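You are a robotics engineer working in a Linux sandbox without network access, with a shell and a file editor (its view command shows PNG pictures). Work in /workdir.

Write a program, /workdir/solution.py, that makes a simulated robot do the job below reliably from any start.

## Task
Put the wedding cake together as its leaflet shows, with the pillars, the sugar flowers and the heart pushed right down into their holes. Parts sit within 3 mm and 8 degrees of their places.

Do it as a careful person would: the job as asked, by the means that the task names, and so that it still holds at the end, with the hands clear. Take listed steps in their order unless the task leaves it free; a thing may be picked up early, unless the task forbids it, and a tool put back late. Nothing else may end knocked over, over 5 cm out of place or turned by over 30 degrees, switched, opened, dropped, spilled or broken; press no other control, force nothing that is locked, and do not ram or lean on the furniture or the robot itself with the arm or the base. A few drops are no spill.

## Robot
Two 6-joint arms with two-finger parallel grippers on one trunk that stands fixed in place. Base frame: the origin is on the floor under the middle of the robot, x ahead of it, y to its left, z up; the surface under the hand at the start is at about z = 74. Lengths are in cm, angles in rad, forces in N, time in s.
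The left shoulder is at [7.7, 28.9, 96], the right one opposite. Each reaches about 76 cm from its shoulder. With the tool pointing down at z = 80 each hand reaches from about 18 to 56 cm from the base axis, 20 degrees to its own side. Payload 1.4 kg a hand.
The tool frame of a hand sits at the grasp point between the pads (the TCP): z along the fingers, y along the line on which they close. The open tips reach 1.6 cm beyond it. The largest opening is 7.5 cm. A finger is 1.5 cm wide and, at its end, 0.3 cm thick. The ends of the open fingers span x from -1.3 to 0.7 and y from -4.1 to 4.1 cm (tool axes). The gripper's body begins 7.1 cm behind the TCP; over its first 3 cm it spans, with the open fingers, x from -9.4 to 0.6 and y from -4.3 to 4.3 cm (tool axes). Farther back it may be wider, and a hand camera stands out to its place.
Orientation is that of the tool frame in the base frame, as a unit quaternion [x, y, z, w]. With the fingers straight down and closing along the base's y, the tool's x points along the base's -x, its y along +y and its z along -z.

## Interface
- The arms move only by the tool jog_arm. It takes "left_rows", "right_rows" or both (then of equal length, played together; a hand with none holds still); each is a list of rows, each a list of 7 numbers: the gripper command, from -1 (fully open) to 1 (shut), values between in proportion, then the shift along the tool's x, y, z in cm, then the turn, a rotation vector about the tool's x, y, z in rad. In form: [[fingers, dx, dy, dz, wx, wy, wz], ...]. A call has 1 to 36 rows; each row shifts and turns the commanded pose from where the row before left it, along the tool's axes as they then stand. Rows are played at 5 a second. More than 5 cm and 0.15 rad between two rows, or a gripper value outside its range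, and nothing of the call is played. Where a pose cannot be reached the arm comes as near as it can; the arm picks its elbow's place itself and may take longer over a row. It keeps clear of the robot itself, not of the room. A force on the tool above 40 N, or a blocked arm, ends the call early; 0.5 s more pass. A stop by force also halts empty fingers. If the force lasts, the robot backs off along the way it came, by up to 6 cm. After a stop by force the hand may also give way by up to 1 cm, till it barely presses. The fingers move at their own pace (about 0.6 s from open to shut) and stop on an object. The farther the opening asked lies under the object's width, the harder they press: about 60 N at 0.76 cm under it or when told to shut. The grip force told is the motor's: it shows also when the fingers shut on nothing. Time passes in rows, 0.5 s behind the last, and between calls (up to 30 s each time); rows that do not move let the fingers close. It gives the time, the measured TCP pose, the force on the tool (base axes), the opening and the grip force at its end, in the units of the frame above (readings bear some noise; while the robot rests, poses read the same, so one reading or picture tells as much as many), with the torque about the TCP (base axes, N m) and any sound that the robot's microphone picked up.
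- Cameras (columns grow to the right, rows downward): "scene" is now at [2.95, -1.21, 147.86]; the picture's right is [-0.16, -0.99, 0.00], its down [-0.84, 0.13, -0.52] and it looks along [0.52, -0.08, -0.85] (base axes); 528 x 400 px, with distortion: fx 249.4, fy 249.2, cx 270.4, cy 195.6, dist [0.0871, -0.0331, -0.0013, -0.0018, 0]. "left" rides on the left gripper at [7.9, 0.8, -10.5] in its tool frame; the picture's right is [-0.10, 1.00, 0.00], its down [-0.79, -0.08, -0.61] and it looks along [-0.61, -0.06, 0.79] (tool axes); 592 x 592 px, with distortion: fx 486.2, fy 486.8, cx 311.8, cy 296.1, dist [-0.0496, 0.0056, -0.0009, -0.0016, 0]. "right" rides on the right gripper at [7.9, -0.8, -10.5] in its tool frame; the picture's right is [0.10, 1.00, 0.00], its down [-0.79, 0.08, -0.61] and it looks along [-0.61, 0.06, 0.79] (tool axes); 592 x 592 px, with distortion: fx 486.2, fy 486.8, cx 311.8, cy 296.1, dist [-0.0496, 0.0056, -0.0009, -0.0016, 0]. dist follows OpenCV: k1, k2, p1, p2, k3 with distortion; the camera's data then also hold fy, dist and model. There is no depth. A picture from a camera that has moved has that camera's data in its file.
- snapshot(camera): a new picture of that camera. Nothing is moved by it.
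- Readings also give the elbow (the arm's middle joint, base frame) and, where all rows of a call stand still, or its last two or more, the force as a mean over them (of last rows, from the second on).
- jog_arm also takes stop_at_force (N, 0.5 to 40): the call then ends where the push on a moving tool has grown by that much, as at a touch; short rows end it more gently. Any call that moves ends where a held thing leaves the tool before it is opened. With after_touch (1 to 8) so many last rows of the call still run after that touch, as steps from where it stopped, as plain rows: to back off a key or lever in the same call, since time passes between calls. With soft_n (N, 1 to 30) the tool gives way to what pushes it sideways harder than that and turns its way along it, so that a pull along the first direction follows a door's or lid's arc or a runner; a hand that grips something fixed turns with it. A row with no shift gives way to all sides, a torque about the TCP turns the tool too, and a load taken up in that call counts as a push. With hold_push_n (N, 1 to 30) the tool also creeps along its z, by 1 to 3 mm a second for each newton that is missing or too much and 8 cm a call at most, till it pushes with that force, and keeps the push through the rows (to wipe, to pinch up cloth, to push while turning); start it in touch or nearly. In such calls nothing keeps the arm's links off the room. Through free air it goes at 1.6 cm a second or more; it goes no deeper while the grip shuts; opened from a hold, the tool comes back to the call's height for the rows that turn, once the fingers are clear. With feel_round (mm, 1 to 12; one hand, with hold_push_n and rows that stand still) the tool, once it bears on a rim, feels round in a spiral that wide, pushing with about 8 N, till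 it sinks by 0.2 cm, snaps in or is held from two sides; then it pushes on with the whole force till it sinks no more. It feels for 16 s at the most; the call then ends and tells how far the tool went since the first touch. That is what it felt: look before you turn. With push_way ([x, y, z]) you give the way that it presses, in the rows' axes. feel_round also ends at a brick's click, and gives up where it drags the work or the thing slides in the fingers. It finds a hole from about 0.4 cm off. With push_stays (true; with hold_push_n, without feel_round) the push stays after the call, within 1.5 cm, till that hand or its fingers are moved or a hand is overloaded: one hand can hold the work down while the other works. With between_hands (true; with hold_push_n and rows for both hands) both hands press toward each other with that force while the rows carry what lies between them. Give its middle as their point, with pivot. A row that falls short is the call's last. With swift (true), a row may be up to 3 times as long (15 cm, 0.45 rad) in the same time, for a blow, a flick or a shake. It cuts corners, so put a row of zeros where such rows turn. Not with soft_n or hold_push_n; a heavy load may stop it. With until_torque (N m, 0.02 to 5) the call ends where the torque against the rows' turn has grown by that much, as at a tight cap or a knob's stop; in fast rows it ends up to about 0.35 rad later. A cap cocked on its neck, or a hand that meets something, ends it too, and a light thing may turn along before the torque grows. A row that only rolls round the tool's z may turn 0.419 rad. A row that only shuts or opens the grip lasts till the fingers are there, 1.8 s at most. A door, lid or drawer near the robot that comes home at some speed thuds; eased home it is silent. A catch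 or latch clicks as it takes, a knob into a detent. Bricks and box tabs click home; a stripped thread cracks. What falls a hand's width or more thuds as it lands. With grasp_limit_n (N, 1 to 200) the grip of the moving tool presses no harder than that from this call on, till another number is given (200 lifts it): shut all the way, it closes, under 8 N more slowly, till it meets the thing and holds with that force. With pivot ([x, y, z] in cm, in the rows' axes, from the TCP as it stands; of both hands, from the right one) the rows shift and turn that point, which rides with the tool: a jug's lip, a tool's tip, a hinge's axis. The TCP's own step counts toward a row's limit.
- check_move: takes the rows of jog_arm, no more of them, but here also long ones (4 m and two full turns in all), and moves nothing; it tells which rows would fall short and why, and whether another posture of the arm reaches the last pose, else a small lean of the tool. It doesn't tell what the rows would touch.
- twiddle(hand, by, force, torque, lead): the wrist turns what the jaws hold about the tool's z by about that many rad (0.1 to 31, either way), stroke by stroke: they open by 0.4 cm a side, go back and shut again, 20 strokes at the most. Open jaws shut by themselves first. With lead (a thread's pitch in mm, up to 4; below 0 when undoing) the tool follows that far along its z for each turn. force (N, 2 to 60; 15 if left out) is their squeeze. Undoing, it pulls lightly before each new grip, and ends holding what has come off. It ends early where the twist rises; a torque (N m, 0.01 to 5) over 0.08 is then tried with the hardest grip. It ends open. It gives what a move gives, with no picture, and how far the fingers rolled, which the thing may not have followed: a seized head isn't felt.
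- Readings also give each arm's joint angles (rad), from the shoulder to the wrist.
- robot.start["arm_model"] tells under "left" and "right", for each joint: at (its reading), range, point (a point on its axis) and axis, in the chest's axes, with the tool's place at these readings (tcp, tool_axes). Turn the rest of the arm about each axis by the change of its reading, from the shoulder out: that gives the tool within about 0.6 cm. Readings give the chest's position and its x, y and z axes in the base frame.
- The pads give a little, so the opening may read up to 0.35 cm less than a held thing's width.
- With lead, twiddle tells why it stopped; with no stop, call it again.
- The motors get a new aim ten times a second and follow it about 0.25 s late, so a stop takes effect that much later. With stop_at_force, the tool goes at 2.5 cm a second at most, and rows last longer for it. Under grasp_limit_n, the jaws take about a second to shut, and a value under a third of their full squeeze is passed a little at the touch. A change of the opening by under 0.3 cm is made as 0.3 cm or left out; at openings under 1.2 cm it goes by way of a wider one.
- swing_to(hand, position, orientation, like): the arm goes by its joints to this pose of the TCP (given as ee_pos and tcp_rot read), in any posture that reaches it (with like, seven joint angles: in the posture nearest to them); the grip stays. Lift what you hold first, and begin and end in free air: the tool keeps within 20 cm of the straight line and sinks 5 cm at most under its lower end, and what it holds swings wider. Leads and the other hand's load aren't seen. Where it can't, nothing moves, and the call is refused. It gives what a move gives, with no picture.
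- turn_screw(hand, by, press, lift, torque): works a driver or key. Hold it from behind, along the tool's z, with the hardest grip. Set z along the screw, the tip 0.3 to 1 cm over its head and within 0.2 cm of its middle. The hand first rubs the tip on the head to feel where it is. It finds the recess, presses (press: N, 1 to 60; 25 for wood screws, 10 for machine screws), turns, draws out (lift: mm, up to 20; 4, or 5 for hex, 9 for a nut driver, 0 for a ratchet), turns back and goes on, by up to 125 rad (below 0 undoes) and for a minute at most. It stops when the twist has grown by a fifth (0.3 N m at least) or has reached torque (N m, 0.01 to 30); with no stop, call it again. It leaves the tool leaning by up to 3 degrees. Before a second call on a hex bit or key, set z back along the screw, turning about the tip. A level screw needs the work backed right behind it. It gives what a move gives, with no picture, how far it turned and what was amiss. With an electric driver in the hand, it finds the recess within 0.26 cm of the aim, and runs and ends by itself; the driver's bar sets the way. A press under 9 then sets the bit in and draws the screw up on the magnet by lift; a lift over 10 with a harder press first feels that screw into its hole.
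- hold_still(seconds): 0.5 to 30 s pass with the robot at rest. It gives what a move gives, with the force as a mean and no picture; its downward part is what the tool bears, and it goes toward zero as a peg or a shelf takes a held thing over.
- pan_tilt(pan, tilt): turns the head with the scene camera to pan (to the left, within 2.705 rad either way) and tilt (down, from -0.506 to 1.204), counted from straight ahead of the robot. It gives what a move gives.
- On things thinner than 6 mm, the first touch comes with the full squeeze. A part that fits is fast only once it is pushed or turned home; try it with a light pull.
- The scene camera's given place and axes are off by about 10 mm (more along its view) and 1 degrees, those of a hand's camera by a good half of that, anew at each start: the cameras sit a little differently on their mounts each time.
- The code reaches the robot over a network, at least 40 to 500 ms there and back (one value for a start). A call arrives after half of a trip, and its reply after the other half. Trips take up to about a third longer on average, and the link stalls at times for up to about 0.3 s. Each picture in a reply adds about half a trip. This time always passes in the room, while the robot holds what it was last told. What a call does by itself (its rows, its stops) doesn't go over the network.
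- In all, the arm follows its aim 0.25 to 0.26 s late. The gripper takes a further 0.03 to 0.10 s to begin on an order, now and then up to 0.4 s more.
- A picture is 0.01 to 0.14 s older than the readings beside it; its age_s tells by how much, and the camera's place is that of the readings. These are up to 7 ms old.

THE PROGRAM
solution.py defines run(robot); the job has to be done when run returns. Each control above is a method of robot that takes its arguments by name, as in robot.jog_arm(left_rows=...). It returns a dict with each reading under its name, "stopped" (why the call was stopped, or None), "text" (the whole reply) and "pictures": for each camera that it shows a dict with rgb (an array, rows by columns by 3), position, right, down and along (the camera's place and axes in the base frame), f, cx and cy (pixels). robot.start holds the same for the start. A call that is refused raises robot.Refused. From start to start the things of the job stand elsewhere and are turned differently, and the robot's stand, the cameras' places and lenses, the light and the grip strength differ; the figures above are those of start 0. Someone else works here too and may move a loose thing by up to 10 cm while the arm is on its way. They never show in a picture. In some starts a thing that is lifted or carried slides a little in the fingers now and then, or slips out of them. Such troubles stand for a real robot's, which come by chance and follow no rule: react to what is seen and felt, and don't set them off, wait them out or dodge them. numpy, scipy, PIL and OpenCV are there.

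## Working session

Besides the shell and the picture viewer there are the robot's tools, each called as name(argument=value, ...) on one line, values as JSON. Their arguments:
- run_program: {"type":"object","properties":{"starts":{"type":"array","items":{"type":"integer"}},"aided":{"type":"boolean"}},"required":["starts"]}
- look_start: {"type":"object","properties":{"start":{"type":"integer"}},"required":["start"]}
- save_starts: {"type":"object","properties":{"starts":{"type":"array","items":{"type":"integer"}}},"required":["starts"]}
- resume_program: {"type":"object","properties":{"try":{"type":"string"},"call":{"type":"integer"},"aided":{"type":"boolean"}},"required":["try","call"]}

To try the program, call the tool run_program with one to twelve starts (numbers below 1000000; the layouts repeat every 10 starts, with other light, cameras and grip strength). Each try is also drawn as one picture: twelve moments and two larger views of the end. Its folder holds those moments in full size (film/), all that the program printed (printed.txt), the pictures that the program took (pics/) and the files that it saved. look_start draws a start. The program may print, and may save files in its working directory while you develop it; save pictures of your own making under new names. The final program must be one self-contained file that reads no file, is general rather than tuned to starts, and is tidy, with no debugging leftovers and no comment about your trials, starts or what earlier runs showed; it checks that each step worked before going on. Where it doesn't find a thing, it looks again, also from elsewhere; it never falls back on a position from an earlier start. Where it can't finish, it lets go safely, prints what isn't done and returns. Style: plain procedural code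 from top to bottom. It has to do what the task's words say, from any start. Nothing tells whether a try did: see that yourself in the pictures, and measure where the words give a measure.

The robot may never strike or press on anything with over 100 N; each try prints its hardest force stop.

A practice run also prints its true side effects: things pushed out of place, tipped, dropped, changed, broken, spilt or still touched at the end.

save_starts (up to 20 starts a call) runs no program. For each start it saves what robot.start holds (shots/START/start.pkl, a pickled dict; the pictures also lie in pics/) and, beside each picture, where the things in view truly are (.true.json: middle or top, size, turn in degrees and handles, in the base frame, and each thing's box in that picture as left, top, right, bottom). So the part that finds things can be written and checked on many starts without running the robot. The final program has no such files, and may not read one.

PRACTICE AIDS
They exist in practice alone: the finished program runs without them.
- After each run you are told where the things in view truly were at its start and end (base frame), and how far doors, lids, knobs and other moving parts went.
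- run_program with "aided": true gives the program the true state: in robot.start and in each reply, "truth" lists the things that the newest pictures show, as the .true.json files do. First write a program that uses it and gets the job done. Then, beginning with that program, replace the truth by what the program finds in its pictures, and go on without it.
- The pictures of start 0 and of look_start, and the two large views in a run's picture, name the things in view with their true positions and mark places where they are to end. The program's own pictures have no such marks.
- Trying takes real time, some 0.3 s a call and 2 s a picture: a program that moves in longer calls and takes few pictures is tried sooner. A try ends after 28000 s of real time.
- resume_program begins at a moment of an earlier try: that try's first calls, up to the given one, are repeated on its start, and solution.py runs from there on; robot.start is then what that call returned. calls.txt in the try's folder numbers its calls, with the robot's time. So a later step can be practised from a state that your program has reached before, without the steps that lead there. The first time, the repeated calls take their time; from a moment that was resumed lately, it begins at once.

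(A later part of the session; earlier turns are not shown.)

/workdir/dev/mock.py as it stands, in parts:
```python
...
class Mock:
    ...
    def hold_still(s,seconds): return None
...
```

run_program(starts=[50,51,52,53,54,55,56,57,58,59], aided=true)

```text
start 50: the program ran to its end; ended at 270 s after 152 calls; force stops 0; side effects: none; picture: runs/047_start50/film.png
truly, at the start (base frame, cm): bottom cake tier middle [53.3, -3.4, 78.1], turned -90.0 degrees; middle cake tier middle [59.9, 18.2, 78.7], turned -178.0 degrees; top cake tier middle [45.4, 23.3, 76.6], turned -170.0 degrees; cake pillar middle [42.8, 34.1, 80.7], turned -94.0 degrees; pillar collar middle [38.7, 12.3, 74.8], turned 71.0 degrees; cake pillar middle [48.8, 33.7, 80.7], turned -94.0 degrees; pillar collar middle [37.6, 23.2, 74.8], turned 8.0 degrees; cake pillar middle [54.8, 33.3, 80.7], turned -94.0 degrees; pillar collar middle [32.5, 21.8, 74.8], turned -141.0 degrees; sugar rose middle [46.5, -48.7, 76.1], turned 143.0 degrees; sugar rose middle [57.9, -33.7, 76.1], turned 170.0 degrees; sugar rose middle [38.6, -54.9, 76.2], turned -23.0 degrees; sugar rose middle [35.1, 2.2, 76.2], turned -28.0 degrees; sugar rose middle [55.8, -38.5, 75.0], turned -112.0 degrees; sugar rose middle [47.3, -56.7, 76.2], turned -161.0 degrees; sugar rosebud middle [33.5, -33.8, 76.0], turned 93.0 degrees
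truly, at the end (base frame, cm): middle cake tier middle [59.9, 18.2, 78.7], turned -178.0 degrees; sugar rose middle [46.5, -48.7, 76.1], turned 143.0 degrees; sugar rose middle [57.9, -33.7, 76.1], turned 170.0 degrees; sugar rose middle [38.6, -54.9, 76.2], turned -23.0 degrees; sugar rose middle [55.8, -38.5, 75.0], turned -112.0 degrees; sugar rose middle [47.3, -56.7, 76.2], turned -161.0 degrees; heart topper middle [49.5, -35.1, 78.4], turned -90.0 degrees; flower holder middle [44.0, -32.5, 75.6], turned -90.0 degrees; pistachio mousse ring middle [90.0, -4.0, 92.1], turned 180.0 degrees
CRASH

start 51: the program ran to its end; ended at 267 s after 156 calls; force stops 0; side effects: none; picture: runs/047_start51/film.png
truly, at the start (base frame, cm): bottom cake tier middle [45.5, 5.0, 78.1], turned -90.0 degrees; middle cake tier middle [47.9, 28.4, 78.7], turned -82.0 degrees; top cake tier middle [41.3, 53.0, 76.6], turned 126.0 degrees; cake pillar middle [39.5, 41.5, 80.7], turned -90.0 degrees; pillar collar middle [26.9, 19.5, 74.8], turned -71.0 degrees; cake pillar middle [45.5, 41.5, 80.7], turned -90.0 degrees; pillar collar middle [28.1, 29.5, 74.8], turned -43.0 degrees; cake pillar middle [51.5, 41.5, 80.7], turned -90.0 degrees; pillar collar middle [50.3, 52.8, 74.8], turned 134.0 degrees; sugar rose middle [28.6, 6.7, 76.2], turned -82.0 degrees; sugar rose middle [32.1, -9.5, 75.0], turned 161.0 degrees; sugar rose middle [31.2, -41.6, 76.2], turned 49.0 degrees; sugar rose middle [51.6, -28.2, 76.0], turned -44.0 degrees; sugar rose middle [34.6, -37.6, 76.2], turned 50.0 degrees; sugar rose middle [49.6, -25.5, 76.1], turned 111.0 degrees; sugar rosebud middle [27.8, -14.9, 76.1], turned 177.0 degrees
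truly, at the end (base frame, cm): bottom cake tier middle [45.5, 5.0, 78.1], turned -90.0 degrees; middle cake tier middle [47.9, 28.4, 78.7], turned -83.0 degrees; pillar holder middle [45.5, 41.5, 75.7], turned -90.0 degrees

start 52: the program ran to its end; ended at 491 s after 263 calls; force stops 0; side effects: none; picture: runs/047_start52/film.png
truly, at the start (base frame, cm): bottom cake tier middle [45.5, -5.0, 78.1], turned -90.0 degrees; middle cake tier middle [54.3, 17.5, 78.7], turned -75.0 degrees; top cake tier middle [39.0, 44.4, 76.6], turned -39.0 degrees; cake pillar middle [44.7, 33.6, 80.7], turned -94.0 degrees; pillar collar middle [28.5, 3.5, 74.8], turned -63.0 degrees; cake pillar middle [50.7, 33.1, 80.7], turned -94.0 degrees; pillar collar middle [27.7, -13.3, 74.8], turned -153.0 degrees; cake pillar middle [56.7, 32.7, 80.7], turned -94.0 degrees; pillar collar middle [37.6, 23.7, 74.8], turned -106.0 degrees; sugar rose middle [28.5, -42.4, 76.2], turned -42.0 degrees; sugar rose middle [51.3, -49.3, 76.2], turned 26.0 degrees; sugar rose middle [29.4, -50.6, 76.1], turned -25.0 degrees; sugar rose middle [26.7, -19.2, 76.2], turned -113.0 degrees; sugar rose middle [43.6, -55.1, 75.3], turned -152.0 degrees; sugar rose middle [43.8, -49.7, 76.2], turned 21.0 degrees; sugar rosebud middle [27.0, -37.7, 76.0], turned 91.0 degrees
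truly, at the end (base frame, cm): bottom cake tier middle [45.5, -5.0, 78.1], turned -90.0 degrees; middle cake tier middle [54.2, 17.3, 78.7], turned -83.0 degrees; sugar rose middle [51.3, -49.3, 76.2], turned 26.0 degrees; sugar rose middle [29.4, -50.6, 76.1], turned -25.0 degrees; sugar rose middle [43.6, -55.1, 75.3], turned -152.0 degrees; sugar rose middle [43.8, -49.7, 76.2], turned 21.0 degrees; heart topper middle [44.5, -35.1, 78.4], turned -90.0 degrees; flower holder middle [39.0, -32.5, 75.6], turned -90.0 degrees; leaflet middle [63.1, -39.5, 87.3], turned -90.0 degrees

start 53: the program ran to its end; ended at 289 s after 153 calls; force stops 0; side effects: cake mid broken; picture: runs/047_start53/film.png
truly, at the start (base frame, cm): bottom cake tier middle [45.5, -5.0, 78.1], turned -90.0 degrees; middle cake tier middle [50.0, 17.9, 78.7], turned -71.0 degrees; top cake tier middle [31.9, 24.1, 76.6], turned -147.0 degrees; cake pillar middle [37.3, 36.9, 80.7], turned -97.0 degrees; pillar collar middle [62.3, 21.3, 74.8], turned -114.0 degrees; cake pillar middle [43.2, 36.2, 80.7], turned -97.0 degrees; pillar collar middle [32.2, 10.3, 74.8], turned 9.0 degrees; cake pillar middle [49.2, 35.6, 80.7], turned -97.0 degrees; pillar collar middle [29.9, 35.9, 74.8], turned 8.0 degrees; sugar rose middle [49.6, -43.0, 76.2], turned 149.0 degrees; sugar rose middle [50.2, -24.1, 76.2], turned -104.0 degrees; sugar rose middle [28.6, -50.0, 75.0], turned -96.0 degrees; sugar rose middle [27.5, 4.6, 76.2], turned -7.0 degrees; sugar rose middle [32.9, -42.2, 76.1], turned 58.0 degrees; sugar rose middle [43.8, -28.0, 77.0], turned -90.0 degrees; sugar rosebud middle [28.7, -4.0, 76.1], turned -23.0 degrees
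truly, at the end (base frame, cm): bottom cake tier middle [45.5, -5.0, 78.1], turned -90.0 degrees; middle cake tier middle [50.0, 17.9, 78.7], turned -73.0 degrees; sugar rose middle [49.6, -43.0, 76.2], turned 149.0 degrees; sugar rosebud middle [41.6, -50.2, 76.0], turned -54.0 degrees; flower holder middle [38.3, -30.6, 75.6], turned -90.0 degrees

start 54: the program ran to its end; ended at 586 s after 325 calls; force stops 0; side effects: cake mid broken; picture: runs/047_start54/film.png
truly, at the start (base frame, cm): bottom cake tier middle [57.5, 0.8, 78.1], turned -92.0 degrees; middle cake tier middle [58.5, 23.3, 78.7], turned 86.0 degrees; top cake tier middle [39.7, 8.3, 76.6], turned 87.0 degrees; cake pillar middle [53.8, 39.8, 80.7], turned -81.0 degrees; pillar collar middle [43.5, 27.7, 74.8], turned 80.0 degrees; cake pillar middle [59.7, 40.8, 80.7], turned -81.0 degrees; pillar collar middle [43.4, 17.0, 74.8], turned -31.0 degrees; pillar collar middle [40.6, 46.2, 74.8], turned -97.0 degrees; sugar rose middle [38.5, -9.4, 76.2], turned -4.0 degrees; sugar rose middle [41.3, -44.7, 76.1], turned 131.0 degrees; sugar rose middle [59.5, -37.9, 76.2], turned 172.0 degrees; sugar rose middle [61.9, -32.2, 76.3], turned 133.0 degrees; sugar rose middle [49.7, -47.4, 76.2], turned 116.0 degrees; sugar rose middle [36.4, -24.4, 75.3], turned 99.0 degrees; sugar rosebud middle [37.7, -30.8, 76.0], turned 24.0 degrees; sugar rosebud middle [37.0, -15.1, 76.0], turned 82.0 degrees
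truly, at the end (base frame, cm): middle cake tier middle [58.0, 23.4, 78.7], turned 94.0 degrees; cake pillar middle [59.7, 40.8, 80.7], turned -81.0 degrees; cake pillar middle [65.6, 41.7, 80.7], turned -81.0 degrees; sugar rose middle [41.3, -44.7, 76.1], turned 131.0 degrees; sugar rose middle [59.5, -37.9, 76.2], turned 172.0 degrees; sugar rose middle [49.7, -47.4, 76.2], turned 116.0 degrees; large sugar rose middle [37.6, -41.2, 75.8], turned 2.0 degrees; flower holder middle [49.0, -27.5, 75.6], turned -90.0 degrees

start 55: the program ran to its end; ended at 481 s after 279 calls; force stops 0; side effects: cake mid broken; picture: runs/047_start55/film.png
truly, at the start (base frame, cm): bottom cake tier middle [40.5, -5.0, 78.1], turned -90.0 degrees; middle cake tier middle [58.8, 17.4, 78.7], turned -6.0 degrees; top cake tier middle [30.5, 12.9, 76.6], turned 71.0 degrees; cake pillar middle [27.2, 23.9, 80.7], turned -90.0 degrees; pillar collar middle [22.7, 8.2, 74.8], turned -106.0 degrees; cake pillar middle [33.2, 23.9, 80.7], turned -90.0 degrees; pillar collar middle [30.2, 44.8, 74.8], turned 12.0 degrees; cake pillar middle [39.2, 23.8, 80.7], turned -90.0 degrees; pillar collar middle [46.1, 39.4, 74.8], turned -31.0 degrees; sugar rose middle [23.5, -22.2, 76.2], turned 71.0 degrees; sugar rose middle [21.0, -45.2, 76.2], turned 115.0 degrees; sugar rose middle [25.1, -36.7, 77.0], turned 132.0 degrees; sugar rose middle [39.1, -57.3, 75.3], turned 33.0 degrees; sugar rose middle [34.0, -35.1, 77.0], turned 150.0 degrees; sugar rose middle [44.7, -37.7, 76.2], turned -124.0 degrees; sugar rosebud middle [31.9, -13.7, 75.4], turned 132.0 degrees
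truly, at the end (base frame, cm): middle cake tier middle [56.7, 17.8, 78.7], turned -6.0 degrees; sugar rose middle [39.1, -57.3, 75.3], turned 33.0 degrees; sugar rose middle [44.7, -37.7, 76.2], turned -124.0 degrees; sugar rosebud middle [45.2, -32.6, 76.0], turned -129.0 degrees; heart topper middle [39.5, -35.1, 78.4], turned -90.0 degrees; flower holder middle [34.0, -32.5, 75.6], turned -90.0 degrees; leaflet middle [58.0, -40.0, 87.3], turned -90.0 degrees

start 56: the program ran to its end; ended at 461 s after 280 calls; force stops 0; side effects: cake mid broken; picture: runs/047_start56/film.png
truly, at the start (base frame, cm): bottom cake tier middle [49.3, 6.1, 78.1], turned -90.0 degrees; middle cake tier middle [63.0, 28.4, 78.7], turned -179.0 degrees; top cake tier middle [49.8, 24.4, 76.6], turned 62.0 degrees; cake pillar middle [36.1, 37.4, 80.7], turned -88.0 degrees; pillar collar middle [31.5, 29.7, 74.8], turned -158.0 degrees; cake pillar middle [42.1, 37.7, 80.7], turned -88.0 degrees; pillar collar middle [37.5, 24.1, 74.8], turned 128.0 degrees; cake pillar middle [48.1, 37.9, 80.7], turned -88.0 degrees; pillar collar middle [30.2, 13.3, 74.8], turned -157.0 degrees; sugar rose middle [32.3, 6.9, 76.2], turned 127.0 degrees; sugar rose middle [48.2, -36.0, 75.3], turned -177.0 degrees; sugar rose middle [27.6, -26.1, 76.2], turned 63.0 degrees; sugar rose middle [45.5, -10.3, 76.2], turned -50.0 degrees; sugar rose middle [28.0, -14.4, 76.2], turned -105.0 degrees; sugar rose middle [49.7, -29.3, 75.0], turned -101.0 degrees; sugar rosebud middle [31.4, -0.1, 76.1], turned 132.0 degrees
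truly, at the end (base frame, cm): middle cake tier middle [61.7, 28.1, 78.7], turned -179.0 degrees; sugar rose middle [48.2, -36.0, 75.3], turned -177.0 degrees; sugar rosebud middle [41.5, -41.6, 76.0], turned -66.0 degrees; sugar rosebud middle [46.9, -42.4, 76.0], turned -18.0 degrees

start 57: the program ran to its end; ended at 359 s after 194 calls; force stops 0; side effects: cake mid broken; picture: runs/047_start57/film.png
truly, at the start (base frame, cm): bottom cake tier middle [50.5, -10.0, 78.1], turned -90.0 degrees; middle cake tier middle [62.8, 11.8, 78.7], turned -82.0 degrees; top cake tier middle [40.9, 16.7, 76.6], turned 132.0 degrees; cake pillar middle [55.4, 30.8, 80.7], turned -107.0 degrees; pillar collar middle [34.4, -11.3, 74.8], turned -151.0 degrees; pillar collar middle [47.0, 27.5, 74.8], turned -179.0 degrees; pillar collar middle [31.9, 18.3, 74.8], turned -123.0 degrees; sugar rose middle [54.5, -51.9, 76.2], turned -64.0 degrees; sugar rose middle [50.3, -25.3, 75.3], turned 56.0 degrees; sugar rose middle [32.5, -40.5, 76.2], turned 63.0 degrees; sugar rose middle [55.0, -25.1, 76.2], turned -8.0 degrees; sugar rose middle [30.7, -47.3, 76.2], turned -67.0 degrees; sugar rose middle [54.8, -37.5, 76.2], turned 79.0 degrees; sugar rosebud middle [35.4, -52.5, 76.1], turned 131.0 degrees; sugar rosebud middle [47.0, -58.1, 76.0], turned 108.0 degrees; sugar rosebud middle [33.0, -23.2, 76.0], turned 155.0 degrees
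truly, at the end (base frame, cm): middle cake tier middle [62.3, 11.9, 78.7], turned -89.0 degrees; sugar rose middle [54.5, -51.9, 76.2], turned -64.0 degrees; sugar rose middle [30.7, -47.3, 76.2], turned -67.0 degrees; sugar rose middle [54.8, -37.5, 76.2], turned 79.0 degrees; sugar rosebud middle [35.4, -52.5, 76.1], turned 131.0 degrees; sugar rosebud middle [47.0, -58.1, 76.0], turned 108.0 degrees; heart topper middle [49.5, -40.1, 78.4], turned -90.0 degrees; flower holder middle [44.0, -37.5, 75.6], turned -90.0 degrees

start 58: the program ran to its end; ended at 426 s after 247 calls; force stops 0; side effects: cake mid broken; picture: runs/047_start58/film.png
truly, at the start (base frame, cm): bottom cake tier middle [45.5, 0.0, 78.1], turned -90.0 degrees; middle cake tier middle [60.3, 20.8, 78.7], turned 1.0 degrees; top cake tier middle [36.4, 37.5, 76.6], turned -75.0 degrees; cake pillar middle [48.1, 41.0, 80.7], turned -106.0 degrees; pillar collar middle [29.3, 13.7, 74.8], turned -113.0 degrees; pillar collar middle [38.2, 27.0, 74.8], turned 25.0 degrees; cake pillar middle [59.6, 37.7, 80.7], turned -106.0 degrees; pillar collar middle [28.3, 29.6, 74.8], turned -126.0 degrees; sugar rose middle [39.1, -19.7, 77.0], turned 34.0 degrees; sugar rose middle [50.6, -19.4, 76.2], turned 98.0 degrees; sugar rose middle [26.8, -36.4, 76.2], turned 91.0 degrees; sugar rose middle [32.6, -46.6, 76.2], turned -152.0 degrees; sugar rose middle [39.4, -44.8, 76.2], turned 169.0 degrees; sugar rose middle [28.3, -31.0, 76.2], turned -180.0 degrees; sugar rosebud middle [49.8, -35.4, 76.0], turned -69.0 degrees; sugar rosebud middle [29.9, -13.5, 76.0], turned 121.0 degrees
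truly, at the end (base frame, cm): bottom cake tier middle [45.5, 0.0, 78.1], turned -90.0 degrees; middle cake tier middle [59.8, 21.4, 78.7], turned 9.0 degrees; sugar rose middle [32.6, -46.6, 76.2], turned -152.0 degrees; sugar rose middle [39.4, -44.8, 76.2], turned 169.0 degrees; sugar rosebud middle [49.8, -35.4, 76.0], turned -69.0 degrees; sugar rosebud middle [45.0, -43.2, 76.0], turned 175.0 degrees; flower holder middle [39.0, -27.5, 75.6], turned -90.0 degrees

start 59: the program ran to its end; ended at 329 s after 192 calls; force stops 0; side effects: cake mid broken; picture: runs/047_start59/film.png
truly, at the start (base frame, cm): bottom cake tier middle [45.5, 0.0, 78.1], turned -90.0 degrees; middle cake tier middle [48.5, 21.1, 78.7], turned 86.0 degrees; top cake tier middle [46.5, 46.3, 76.6], turned -103.0 degrees; cake pillar middle [40.9, 37.2, 80.7], turned -96.0 degrees; pillar collar middle [28.3, 43.3, 74.8], turned 23.0 degrees; cake pillar middle [46.8, 36.6, 80.7], turned -96.0 degrees; pillar collar middle [29.3, 17.8, 74.8], turned -54.0 degrees; cake pillar middle [52.8, 36.0, 80.7], turned -96.0 degrees; pillar collar middle [35.6, 16.6, 74.8], turned -68.0 degrees; sugar rose middle [27.6, -10.5, 76.2], turned -29.0 degrees; sugar rose middle [25.3, -28.1, 76.2], turned -44.0 degrees; sugar rose middle [50.9, -31.7, 75.3], turned 120.0 degrees; sugar rose middle [43.0, -15.3, 76.2], turned -2.0 degrees; sugar rose middle [32.1, -44.8, 76.2], turned 162.0 degrees; sugar rosebud middle [27.7, -1.8, 76.1], turned 39.0 degrees; sugar rosebud middle [31.8, -41.6, 76.0], turned 177.0 degrees
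truly, at the end (base frame, cm): middle cake tier middle [47.7, 20.8, 78.7], turned 93.0 degrees; cake pillar middle [52.8, 36.0, 80.7], turned -96.0 degrees; sugar rose middle [32.1, -44.8, 76.2], turned 162.0 degrees; sugar rosebud middle [45.2, -41.0, 75.1], turned 20.0 degrees; large sugar rose middle [40.1, -49.6, 76.6], turned 117.0 degrees; flower holder middle [39.0, -27.5, 75.6], turned -90.0 degrees; pillar holder middle [46.8, 36.6, 75.7], turned -96.0 degrees
```

```bash
cd /workdir; for s in 50 51 52 53 54 55 56 57 58 59; do echo "--- $s"; W=230 dev/lg 047_start$s "LAYOUT|shift|^C |CRASH|Error|!!|start" | sed 's/  */ /g'; done
```

```text
--- 50
LAYOUT 0 0.02 7.50
 shift [-.33 -.22 .07] match [.07 -.20 .12]
 shift [-.07 -.02 -.10] match [.02 .06 .04]
start 0.00 78.70
CRASH Traceback (most recent call last):
ZeroDivisionError: float division by zero
--- 51
LAYOUT 1 0.04 200
 shift [-.32 .14 .04] match [.02 .03 .01]
 shift [.01 -.05 -.07] match [.06 .06 .04]
start 1.00 78.70
!! jog_arm 247.90 stopped in row 1 (left hand): the held thing left the tool; the commanded pose is now the ['stopped in row 1 (left hand): the held thing left the tool; the commanded pose is now the measured one']
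C 1.10 ((1.15 0.10) (1.15 0.20) (1.14 0.20) (1.14 0.40)) s 7.94 () dent 7.96
--- 52
LAYOUT 2 0.06 7.50
 shift [-.39 .03 .25] match [.05 -.09 .07]
 shift [-.12 -.09 -.21] match [-.01 -.03 -.00]
start 1.00 78.70
C 1.10 ((1.19 6.90) (1.12 3.90) (1.09 2.30) (1.09 1.60)) s 8.56 () dent 0.32
C 1.00 ((1.11 16.80) (1.03 2.20) (1.05 2.40) (1.05 2.90)) s 11.03 () dent 0.50
C 0.93 ((1.02 2.40) (1.03 3.30) (1.03 3.20) (1.03 2.80)) s 12.19 () dent 0.49
C 0.86 ((1.06 4.80) (1.05 3.40) (1.03 3.30) (1.03 3.00)) s 11.78 () dent 0.59
C 0.80 ((1.03 3.90) (1.03 3.30) (1.03 3.20) (1.03 3.70)) s 12.64 (up (1.03 3.40) -0.81 later 18.44 (0.99 3.90) -0.86) dent 5.88
C 0.74 ((1.05 36.40) (1.00 4.50) (1.00 3.50) (0.99 4.10)) s 17.93 (up (1.00 4.60) -0.22 later 18.62 (0.99 3.50) -0.94) dent 6.24
--- 53
LAYOUT 3 0.08 200
 shift [-.28 .02 .09] match [.04 -.05 .06]
 shift [.11 -.09 -.19] match [.05 -.04 .08]
start 1.01 78.70
!! jog_arm 268.10 stopped in row 1 (left hand): the held thing left the tool; the commanded pose is now the ['stopped in row 1 (left hand): the held thing left the tool; the commanded pose is now the measured one']
C 1.10 ((1.10 0.00) (1.10 0.10) (1.10 0.20) (1.10 0.10)) s 11.13 () dent 11.30
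--- 54
LAYOUT 4 0.10 7.50
 shift [-.33 -.12 .03] match [-.04 .05 -.03]
 shift [-.01 .04 -.03] match [-.03 .10 .01]
start 1.01 78.70
C 1.10 ((1.76 0.00) (0.90 42.40) (1.12 0.00) (1.12 0.10)) s 8.23 () dent 8.34
!! jog_arm 302.30 stopped in row 1 (left hand): the held thing left the tool; the commanded pose is now the ['stopped in row 1 (left hand): the held thing left the tool; the commanded pose is now the measured one']
C 1.00 ((1.04 9.00) (0.97 4.90) (0.94 3.90) (0.94 4.00)) s 20.97 (up (0.94 3.40) 0.19 later 21.10 (0.94 3.50) 0.09) dent 5.88
!! jog_arm 326.30 stopped in row 1 (left hand): the held thing left the tool; the commanded pose is now the ['stopped in row 1 (left hand): the held thing left the tool; the commanded pose is now the measured one']
C 0.93 ((1.04 9.10) (0.97 4.90) (0.94 4.30) (0.94 3.40)) s 17.77 (up (0.94 3.80) 0.16 later 17.83 (0.94 2.70) 0.16) dent 5.33
C 0.86 ((1.04 9.40) (0.94 5.50) (0.94 4.00) (0.90 3.30)) s 17.53 (up (0.94 3.50) -0.38 later 18.29 (0.90 3.30) -0.81) dent 5.12
C 0.80 ((1.22 0.00) (0.97 6.30) (0.94 4.40) (0.90 5.70)) s 19.91 (up (0.86 4.90) 0.06 later 20.26 (0.86 4.20) 0.02) dent 5.85
C 0.74 ((1.01 12.70) (0.90 4.90) (0.90 4.40) (0.90 4.40)) s 19.57 (up (0.86 4.20) -0.02 later 19.40 (0.86 3.90) 0.04) dent 4.61
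C 0.68 ((1.04 12.20) (0.94 6.50) (0.86 5.50) (0.86 4.10)) s 19.45 (up (0.86 4.50) -0.02 later 19.16 (0.86 4.70) -0.03) dent 4.37
C 0.62 ((1.19 0.40) (0.90 3.40) (0.90 3.40) (0.90 3.40)) s 17.20 (up (0.90 5.20) -0.08 later 18.17 (0.86 4.20) 0.00) dent 4.03
C 0.56 ((1.04 6.40) (0.94 26.20) (0.79 17.90) (0.79 17.60)) s 26.23 (up (0.79 17.60) 0.01 later 25.32 (0.79 17.40) -0.00) dent 3.07
C 0.50 ((1.19 0.10) (0.94 7.80) (0.90 5.50) (0.86 4.50)) s 18.56 (up (0.86 4.80) 0.10 later 17.78 (0.86 4.00) 0.09) dent 3.26
C 0.42 ((1.04 15.10) (0.90 4.50) (0.90 3.90) (0.90 3.90)) s 16.02 (up (0.90 3.60) -0.24 later 15.64 (0.90 3.80) -0.82) dent 2.91
C 0.34 ((1.22 0.10) (0.94 5.90) (0.83 29.60) (0.72 23.10)) s 30.51 (up (0.72 23.30) 0.05 later 30.63 (0.68 22.80) 0.06) dent 10.55
--- 55
LAYOUT 5 0.12 200
 shift [-.32 .11 .06] match [.27 .00 .30]
 shift [.05 .09 .01] match [.37 .07 .45]
start 0.99 78.70
!! jog_arm 269.40 stopped in row 1 (left hand): the held thing left the tool; the commanded pose is now the ['stopped in row 1 (left hand): the held thing left the tool; the commanded pose is now the measured one']
C 1.10 ((1.12 0.20) (1.12 0.30) (1.11 0.10) (1.11 0.10)) s 10.45 () dent 10.41
C 1.00 ((1.02 1.20) (1.02 0.90) (1.02 0.80) (1.02 1.00)) s 12.64 () dent 10.37
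!! jog_arm 303.90 stopped in row 1 (left hand): the held thing left the tool; the commanded pose is now the ['stopped in row 1 (left hand): the held thing left the tool; the commanded pose is now the measured one']
C 0.93 ((0.97 7.60) (0.92 4.80) (0.91 4.10) (0.91 3.80)) s 20.19 (up (0.91 4.30) 0.12 later 20.27 (0.91 3.50) 0.03) dent 10.66
C 0.86 ((0.95 8.50) (0.89 5.30) (0.89 4.70) (0.88 4.80)) s 21.38 (up (0.88 4.50) -0.04 later 20.90 (0.88 4.80) 0.01) dent 2.83
C 0.80 ((0.84 27.00) (0.89 6.60) (0.87 5.30) (0.87 5.20)) s 15.41 (up (0.87 5.00) 0.08 later 15.37 (0.87 5.40) 0.01) dent -3.38
!! jog_arm 376.50 stopped in row 1 (left hand): the held thing left the tool; the commanded pose is now the ['stopped in row 1 (left hand): the held thing left the tool; the commanded pose is now the measured one']
C 0.74 ((0.82 9.50) (0.77 6.70) (0.77 6.80) (0.76 6.50)) s 10.44 (up (0.76 6.30) -0.00 later 10.51 (0.76 6.20) 0.05) dent -7.89
C 0.68 ((0.73 0.00) (0.73 0.10) (0.73 0.00) (0.73 0.00)) s -7.74 () dent -7.86
C 0.62 ((0.65 0.10) (0.65 0.10) (0.65 0.10) (0.65 0.10)) s -7.94 () dent -7.84
C 0.56 ((0.49 0.00) (0.49 0.10) (0.49 0.10) (0.49 0.10)) s -7.90 () dent -7.93
C 0.50 ((0.40 0.00) (0.40 0.00) (0.40 0.00) (0.40 0.00)) s -7.93 () dent -8.18
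C 0.42 ((0.41 0.10) (0.41 0.10) (0.41 0.00) (0.41 0.00)) s -7.92 () dent -8.19
C 0.34 ((0.42 0.00) (0.42 0.10) (0.42 0.10) (0.42 0.10)) s -8.26 () dent -8.35
--- 56
LAYOUT 6 0.14 7.50
 shift [-.24 .04 .09] match [.03 .02 .03]
 shift [.06 -.02 -.24] match [.21 .02 .25]
start 1.01 78.70
C 1.10 ((1.76 0.10) (0.83 41.40) (1.12 0.10) (1.12 0.20)) s 100.00 () dent 10.19
C 1.00 ((0.97 48.00) (1.01 0.00) (1.01 0.80) (1.01 0.30)) s 14.21 () dent 11.83
C 0.93 ((1.22 0.00) (0.94 5.70) (0.90 4.10) (0.86 3.80)) s 21.16 (up (0.86 3.00) -0.14 later 20.76 (0.86 3.70) -0.07) dent 9.68
!! jog_arm 291.70 stopped in row 1 (left hand): the held thing left the tool; the commanded pose is now the ['stopped in row 1 (left hand): the held thing left the tool; the commanded pose is now the measured one']
C 0.86 ((0.94 10.10) (0.86 6.30) (0.86 5.80) (0.86 5.20)) s 20.77 (up (0.86 5.00) 0.11 later 20.46 (0.86 5.20) 0.11) dent 8.84
C 0.80 ((1.15 0.10) (1.12 3.30) (0.83 6.60) (0.83 6.00)) s 21.89 (up (0.83 5.70) 0.05 later 22.02 (0.83 5.60) -0.01) dent 7.69
C 0.74 ((1.22 0.00) (0.94 4.00) (0.83 8.70) (0.79 6.80)) s 20.27 (up (0.79 6.80) -0.15 later 20.65 (0.79 6.80) -0.07) dent 6.40
C 0.68 ((0.86 24.20) (0.76 17.60) (0.72 18.10) (0.72 17.60)) s 23.90 (up (0.72 18.10) -0.02 later 24.26 (0.72 17.70) -0.09) dent 6.06
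C 0.62 ((0.97 4.40) (0.72 24.90) (0.72 23.70) (0.72 22.90)) s 24.70 (up (0.72 23.10) -0.17 later 25.01 (0.72 23.40) -0.10) dent 5.02
C 0.56 ((0.94 6.00) (0.76 31.50) (0.68 27.50) (0.65 26.00)) s 26.26 (up (0.65 25.80) 0.01 later 27.02 (0.65 26.30) 0.08) dent 8.40
C 0.50 ((1.15 0.30) (0.83 5.10) (0.65 32.80) (0.65 9.40)) s 26.43 (up (0.68 9.30) -0.13 later 26.95 (0.68 8.90) -0.14) dent 14.70
--- 57
LAYOUT 7 0.16 200
 shift [-.33 .21 -.11] match [.11 -.09 .38]
 shift [-.01 -.12 -.06] match [.10 -.09 .37]
start 1.00 78.70
!! jog_arm 271.60 stopped in row 1 (left hand): the held thing left the tool; the commanded pose is now the ['stopped in row 1 (left hand): the held thing left the tool; the commanded pose is now the measured one']
C 1.10 ((1.15 0.10) (1.15 0.60) (1.15 0.10) (1.15 0.10)) s 10.01 () dent 9.82
!! jog_arm 285.30 stopped in row 1 (left hand): the held thing left the tool; the commanded pose is now the ['stopped in row 1 (left hand): the held thing left the tool; the commanded pose is now the measured one']
C 1.00 ((1.01 0.90) (1.01 1.20) (1.01 0.90) (1.01 0.90)) s 15.05 () dent 11.66
!! jog_arm 305.40 stopped in row 1 (left hand): the held thing left the tool; the commanded pose is now the ['stopped in row 1 (left hand): the held thing left the tool; the commanded pose is now the measured one']
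C 0.93 ((0.98 7.40) (0.91 4.80) (0.91 4.50) (0.91 3.70)) s 23.19 (up (0.91 3.80) 0.10 later 23.16 (0.91 3.20) 0.10) dent 12.56
C 0.86 ((0.98 10.50) (0.91 5.80) (0.88 4.80) (0.88 4.70)) s -35.28 (up (0.88 5.10) -0.17 later 100.00 (0.88 3.70) -0.26) dent 100.00
--- 58
LAYOUT 8 0.18 7.50
 shift [-.09 .23 .11] match [.10 -.01 .07]
 shift [-.04 -.20 -.08] match [-.03 -.02 .01]
start 1.01 78.70
C 1.10 ((1.16 21.70) (1.13 0.00) (1.13 0.40) (1.13 0.10)) s 7.22 () dent 6.93
C 1.00 ((1.04 10.70) (0.96 5.90) (0.94 4.40) (0.92 3.80)) s 19.49 (up (0.92 4.30) -0.59 later 16.37 (0.91 3.40) -0.66) dent 3.79
C 0.93 ((1.02 10.00) (0.94 4.60) (0.91 3.70) (0.90 3.20)) s 16.32 () dent 3.48
C 0.86 ((1.21 0.10) (0.95 7.20) (0.91 4.80) (0.89 4.20)) s 17.80 (up (0.90 5.10) -0.11 later 19.32 (0.89 4.20) -0.67) dent 3.35
C 0.80 ((0.98 11.90) (0.91 6.90) (0.88 5.30) (0.86 5.20)) s 18.93 (up (0.86 5.10) 0.03 later 18.85 (0.86 4.60) 0.01) dent 1.93
C 0.74 ((0.98 14.20) (0.74 31.90) (0.71 50.10) (0.78 2.20)) s 24.61 () dent 12.98
C 0.68 ((0.86 5.40) (0.67 32.50) (0.64 36.50) (0.74 4.00)) s 26.89 (up (0.76 4.80) -0.82 later 29.90 (0.73 3.20) -1.17) dent 17.10
C 0.62 ((0.80 36.90) (1.13 0.10) (0.74 4.40) (0.70 4.20)) s 29.55 (up (0.71 5.20) -0.34 later 31.50 (0.70 4.10) -0.86) dent 18.12
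--- 59
LAYOUT 9 0.20 200
 shift [-.24 -.14 .12] match [.10 .00 .10]
 shift [-.01 -.15 -.05] match [.06 -.02 .06]
start 0.99 78.70
C 1.10 ((1.14 4.30) (1.10 2.90) (1.09 2.00) (1.09 1.90)) s 8.16 () dent 0.24
C 1.00 ((1.10 6.50) (1.06 3.80) (1.02 3.90) (1.02 3.60)) s 12.14 (up (1.04 3.50) -0.40 later 10.16 (1.02 2.80) -1.03) dent -8.15
C 0.93 ((1.06 11.00) (0.98 7.00) (0.96 6.90) (0.96 6.20)) s 10.81 (up (0.94 6.10) -0.07 later 10.42 (0.94 6.50) 0.02) dent -11.73
C 0.86 ((0.98 17.20) (0.67 56.80) (0.88 0.20) (0.88 0.20)) s 25.19 () dent 25.20
```

```bash
cd /workdir; cat > solution.py <<'E'
import time
def run(robot):
    f = open('log.txt', 'w')
    def P(*a): print(*a, file=f, flush=True)
    for name, call in (('check', lambda: robot.check_move(left_rows=[[-1, 0, 0, 0, 0, 0, 0]])), ('snap', lambda: robot.snapshot(camera='left'))):
        for _ in range(2):
            r = call(); P(name, r.get('time_s'), r.get('left_finger_gap'), list(r)[:6])
    fast = lambda: robot.check_move(left_rows=[[-1, 0, 0, 0, 0, 0, 0]])
    if fast().get('left_finger_gap') is None: fast = lambda: robot.snapshot(camera='left')
    if fast().get('left_finger_gap') is None: fast = lambda: robot.hold_still(seconds=.5)
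    s = 1
    for lim in (200, 7.5):
        for a, c in ((7.5, 1.1), (2.6, 1.1), (2.2, .9), (1.5, .9), (.9, .8), (2.6, 2.45), (2.6, 0)):
            robot.jog_arm(left_rows=[[1 - a / 3.75, 0, 0, 0, 0, 0, 0]], grasp_limit_n=lim); r = robot.hold_still(seconds=2.5); t0 = r['time_s']; g0 = r['left_finger_gap']; s = -s
            r = robot.jog_arm(left_rows=[[1 - c / 3.75, 0, .1 * s, 0, 0, 0, 0]]); out = []; last = None; t1 = r['time_s']
            for _ in range(14):
                v = (r['left_finger_gap'], r['left_grip_force'])
                if last is None or abs(v[0] - last[0]) > .035 or abs(v[1] - last[1]) > 2: out.append('%.1f:%.2f/%.0f' % (r['time_s'] - t0, *v)); last = v
                if r['time_s'] > t1 + 2.5: break
                r = fast()
            P(lim, a, g0, '->', c, ' '.join(out), 'end %.1f' % (r['time_s'] - t0))
E
```

```text
(no output)
```

run_program(starts=[54,59,55], aided=true)

```text
start 54: the program ran to its end; ended at 130 s after 90 calls; force stops 0; side effects: none; picture: runs/048_start54/film.png
truly, at the start (base frame, cm): bottom cake tier middle [57.5, 0.8, 78.1], turned -92.0 degrees; middle cake tier middle [58.5, 23.3, 78.7], turned 86.0 degrees; top cake tier middle [39.7, 8.3, 76.6], turned 87.0 degrees; cake pillar middle [53.8, 39.8, 80.7], turned -81.0 degrees; pillar collar middle [43.5, 27.7, 74.8], turned 80.0 degrees; cake pillar middle [59.7, 40.8, 80.7], turned -81.0 degrees; pillar collar middle [43.4, 17.0, 74.8], turned -31.0 degrees; pillar collar middle [40.6, 46.2, 74.8], turned -97.0 degrees; sugar rose middle [38.5, -9.4, 76.2], turned -4.0 degrees; sugar rose middle [41.3, -44.7, 76.1], turned 131.0 degrees; sugar rose middle [59.5, -37.9, 76.2], turned 172.0 degrees; sugar rose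 middle [61.9, -32.2, 76.3], turned 133.0 degrees; sugar rose middle [49.7, -47.4, 76.2], turned 116.0 degrees; sugar rose middle [36.4, -24.4, 75.3], turned 99.0 degrees; sugar rosebud middle [37.7, -30.8, 76.0], turned 24.0 degrees; sugar rosebud middle [37.0, -15.1, 76.0], turned 82.0 degrees
truly, at the end (base frame, cm): bottom cake tier middle [57.5, 0.8, 78.1], turned -92.0 degrees; middle cake tier middle [58.5, 23.3, 78.7], turned 86.0 degrees; top cake tier middle [39.7, 8.3, 76.6], turned 87.0 degrees; cake pillar middle [53.8, 39.8, 80.7], turned -81.0 degrees; pillar collar middle [43.5, 27.7, 74.8], turned 80.0 degrees; cake pillar middle [59.7, 40.8, 80.7], turned -81.0 degrees; pillar collar middle [43.4, 17.0, 74.8], turned -31.0 degrees; pillar collar middle [40.6, 46.2, 74.8], turned -97.0 degrees; sugar rose middle [38.5, -9.4, 76.2], turned -4.0 degrees; sugar rose middle [41.3, -44.7, 76.1], turned 131.0 degrees; sugar rose middle [59.5, -37.9, 76.2], turned 172.0 degrees; sugar rose middle [61.9, -32.2, 76.3], turned 133.0 degrees; sugar rose middle [49.7, -47.4, 76.2], turned 116.0 degrees; sugar rose middle [36.4, -24.4, 75.3], turned 99.0 degrees; sugar rosebud middle [37.7, -30.8, 76.0], turned 24.0 degrees; sugar rosebud middle [37.0, -15.1, 76.0], turned 82.0 degrees

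start 59: the program ran to its end; ended at 124 s after 90 calls; force stops 0; side effects: none; picture: runs/048_start59/film.png
truly, at the start (base frame, cm): bottom cake tier middle [45.5, 0.0, 78.1], turned -90.0 degrees; middle cake tier middle [48.5, 21.1, 78.7], turned 86.0 degrees; top cake tier middle [46.5, 46.3, 76.6], turned -103.0 degrees; cake pillar middle [40.9, 37.2, 80.7], turned -96.0 degrees; pillar collar middle [28.3, 43.3, 74.8], turned 23.0 degrees; cake pillar middle [46.8, 36.6, 80.7], turned -96.0 degrees; pillar collar middle [29.3, 17.8, 74.8], turned -54.0 degrees; cake pillar middle [52.8, 36.0, 80.7], turned -96.0 degrees; pillar collar middle [35.6, 16.6, 74.8], turned -68.0 degrees; sugar rose middle [27.6, -10.5, 76.2], turned -29.0 degrees; sugar rose middle [25.3, -28.1, 76.2], turned -44.0 degrees; sugar rose middle [50.9, -31.7, 75.3], turned 120.0 degrees; sugar rose middle [43.0, -15.3, 76.2], turned -2.0 degrees; sugar rose middle [32.1, -44.8, 76.2], turned 162.0 degrees; sugar rosebud middle [27.7, -1.8, 76.1], turned 39.0 degrees; sugar rosebud middle [31.8, -41.6, 76.0], turned 177.0 degrees
truly, at the end (base frame, cm): bottom cake tier middle [45.5, 0.0, 78.1], turned -90.0 degrees; middle cake tier middle [48.5, 21.1, 78.7], turned 86.0 degrees; top cake tier middle [46.5, 46.3, 76.6], turned -103.0 degrees; cake pillar middle [40.9, 37.2, 80.7], turned -96.0 degrees; pillar collar middle [28.3, 43.3, 74.8], turned 23.0 degrees; cake pillar middle [46.8, 36.6, 80.7], turned -96.0 degrees; pillar collar middle [29.3, 17.8, 74.8], turned -54.0 degrees; cake pillar middle [52.8, 36.0, 80.7], turned -96.0 degrees; pillar collar middle [35.6, 16.6, 74.8], turned -68.0 degrees; sugar rose middle [27.6, -10.5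, 76.2], turned -29.0 degrees; sugar rose middle [25.3, -28.1, 76.2], turned -44.0 degrees; sugar rose middle [50.9, -31.7, 75.3], turned 120.0 degrees; sugar rose middle [43.0, -15.3, 76.2], turned -2.0 degrees; sugar rose middle [32.1, -44.8, 76.2], turned 162.0 degrees; sugar rosebud middle [27.7, -1.8, 76.1], turned 39.0 degrees; sugar rosebud middle [31.8, -41.6, 76.0], turned 177.0 degrees

start 55: the program ran to its end; ended at 127 s after 90 calls; force stops 0; side effects: none; picture: runs/048_start55/film.png
truly, at the start (base frame, cm): bottom cake tier middle [40.5, -5.0, 78.1], turned -90.0 degrees; middle cake tier middle [58.8, 17.4, 78.7], turned -6.0 degrees; top cake tier middle [30.5, 12.9, 76.6], turned 71.0 degrees; cake pillar middle [27.2, 23.9, 80.7], turned -90.0 degrees; pillar collar middle [22.7, 8.2, 74.8], turned -106.0 degrees; cake pillar middle [33.2, 23.9, 80.7], turned -90.0 degrees; pillar collar middle [30.2, 44.8, 74.8], turned 12.0 degrees; cake pillar middle [39.2, 23.8, 80.7], turned -90.0 degrees; pillar collar middle [46.1, 39.4, 74.8], turned -31.0 degrees; sugar rose middle [23.5, -22.2, 76.2], turned 71.0 degrees; sugar rose middle [21.0, -45.2, 76.2], turned 115.0 degrees; sugar rose middle [25.1, -36.7, 77.0], turned 132.0 degrees; sugar rose middle [39.1, -57.3, 75.3], turned 33.0 degrees; sugar rose middle [34.0, -35.1, 77.0], turned 150.0 degrees; sugar rose middle [44.7, -37.7, 76.2], turned -124.0 degrees; sugar rosebud middle [31.9, -13.7, 75.4], turned 132.0 degrees
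truly, at the end (base frame, cm): bottom cake tier middle [40.5, -5.0, 78.1], turned -90.0 degrees; middle cake tier middle [58.8, 17.4, 78.7], turned -6.0 degrees; top cake tier middle [30.5, 12.9, 76.6], turned 71.0 degrees; cake pillar middle [27.2, 23.9, 80.7], turned -90.0 degrees; pillar collar middle [22.7, 8.2, 74.8], turned -106.0 degrees; cake pillar middle [33.2, 23.9, 80.7], turned -90.0 degrees; pillar collar middle [30.2, 44.8, 74.8], turned 12.0 degrees; cake pillar middle [39.2, 23.8, 80.7], turned -90.0 degrees; pillar collar middle [46.1, 39.4, 74.8], turned -31.0 degrees; sugar rose middle [23.5, -22.2, 76.2], turned 71.0 degrees; sugar rose middle [21.0, -45.2, 76.2], turned 115.0 degrees; sugar rose middle [25.1, -36.7, 77.0], turned 132.0 degrees; sugar rose middle [39.1, -57.3, 75.3], turned 33.0 degrees; sugar rose middle [34.0, -35.1, 77.0], turned 150.0 degrees; sugar rose middle [44.7, -37.7, 76.2], turned -124.0 degrees; sugar rosebud middle [31.9, -13.7, 75.4], turned 132.0 degrees
```

```bash
cd /workdir; for d in runs/048*; do echo $d; cat $d/log.txt | cut -c1-200; done
```

```text
runs/048_start54
check None None ['stopped', 'text', 'every row is in reach', 'truth', 'pictures']
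check None None ['stopped', 'text', 'every row is in reach', 'truth', 'pictures']
snap None None ['stopped', 'text', 'taken', 'truth', 'pictures']
snap None None ['stopped', 'text', 'taken', 'truth', 'pictures']
200 7.5 7.49 -> 1.1 0.9:1.12/0 end 4.6
200 2.6 2.59 -> 1.1 1.4:1.12/0 end 5.1
200 2.2 2.2 -> 0.9 1.4:1.01/0 end 5.1
200 1.5 1.48 -> 0.9 1.4:0.97/0 end 5.1
200 0.9 0.97 -> 0.8 1.4:0.76/0 end 5.0
200 2.6 2.56 -> 2.45 0.9:2.56/0 end 4.6
200 2.6 2.56 -> 0 1.4:0.00/40 end 5.1
7.5 7.5 7.49 -> 1.1 1.4:5.72/0 2.7:3.92/0 3.9:2.12/0 5.1:1.51/0 end 5.1
7.5 2.6 2.59 -> 1.1 0.9:1.58/0 2.1:1.30/0 3.3:1.58/1 4.5:1.30/0 end 4.5
7.5 2.2 2.2 -> 0.9 1.3:0.76/0 end 5.0
7.5 1.5 1.48 -> 0.9 0.9:1.04/0 end 4.6
7.5 0.9 1.04 -> 0.8 1.4:0.86/0 end 5.0
7.5 2.6 2.66 -> 2.45 1.4:2.34/0 end 5.0
7.5 2.6 2.66 -> 0 0.9:1.66/0 2.1:0.00/20 end 4.5
runs/048_start55
check None None ['stopped', 'text', 'every row is in reach', 'truth', 'pictures']
check None None ['stopped', 'text', 'every row is in reach', 'truth', 'pictures']
snap None None ['stopped', 'text', 'taken', 'truth', 'pictures']
snap None None ['stopped', 'text', 'taken', 'truth', 'pictures']
200 7.5 7.5 -> 1.1 1.4:1.12/0 end 4.9
200 2.6 2.62 -> 1.1 1.5:1.12/0 end 5.0
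200 2.2 2.22 -> 0.9 0.9:0.85/0 end 4.4
200 1.5 1.55 -> 0.9 1.4:0.89/0 end 5.0
200 0.9 0.89 -> 0.8 0.9:0.89/0 end 4.4
200 2.6 2.58 -> 2.45 0.9:2.58/0 end 4.4
200 2.6 2.58 -> 0 1.4:0.00/46 end 5.0
7.5 7.5 7.5 -> 1.1 1.4:6.20/0 2.5:4.40/0 3.7:2.60/0 4.9:1.10/0 end 4.9
7.5 2.6 2.6 -> 1.1 1.4:1.00/0 2.6:1.07/0 end 4.9
7.5 2.2 2.17 -> 0.9 0.9:1.18/0 2.1:0.75/0 end 4.4
7.5 1.5 1.55 -> 0.9 1.3:1.30/0 2.5:0.99/0 end 4.9
7.5 0.9 0.99 -> 0.8 1.4:0.75/0 end 4.9
7.5 2.6 2.65 -> 2.45 1.4:2.55/0 end 4.9
7.5 2.6 2.55 -> 0 0.9:1.57/0 2.1:0.00/12 end 4.4
runs/048_start59
check None None ['stopped', 'text', 'every row is in reach', 'truth', 'pictures']
check None None ['stopped', 'text', 'every row is in reach', 'truth', 'pictures']
snap None None ['stopped', 'text', 'taken', 'truth', 'pictures']
snap None None ['stopped', 'text', 'taken', 'truth', 'pictures']
200 7.5 7.5 -> 1.1 1.4:1.09/0 end 4.8
200 2.6 2.59 -> 1.1 1.3:1.09/0 end 4.8
200 2.2 2.19 -> 0.9 1.4:0.99/0 end 4.8
200 1.5 1.49 -> 0.9 0.9:0.98/0 end 4.4
200 0.9 0.98 -> 0.8 0.9:0.98/0 end 4.3
200 2.6 2.58 -> 2.45 0.8:2.58/0 end 4.3
200 2.6 2.58 -> 0 1.4:0.00/44 end 4.8
7.5 7.5 7.5 -> 1.1 1.3:5.73/0 2.5:4.22/0 3.7:2.42/0 4.8:1.22/0 end 4.8
7.5 2.6 2.62 -> 1.1 1.4:1.02/0 end 4.9
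7.5 2.2 2.22 -> 0.9 1.3:0.83/0 end 4.8
7.5 1.5 1.54 -> 0.9 1.4:0.93/0 end 4.8
7.5 0.9 0.93 -> 0.8 0.9:0.93/0 end 4.3
7.5 2.6 2.62 -> 2.45 0.9:2.62/0 end 4.3
7.5 2.6 2.62 -> 0 1.4:0.91/0 2.6:0.00/26 end 4.9
```

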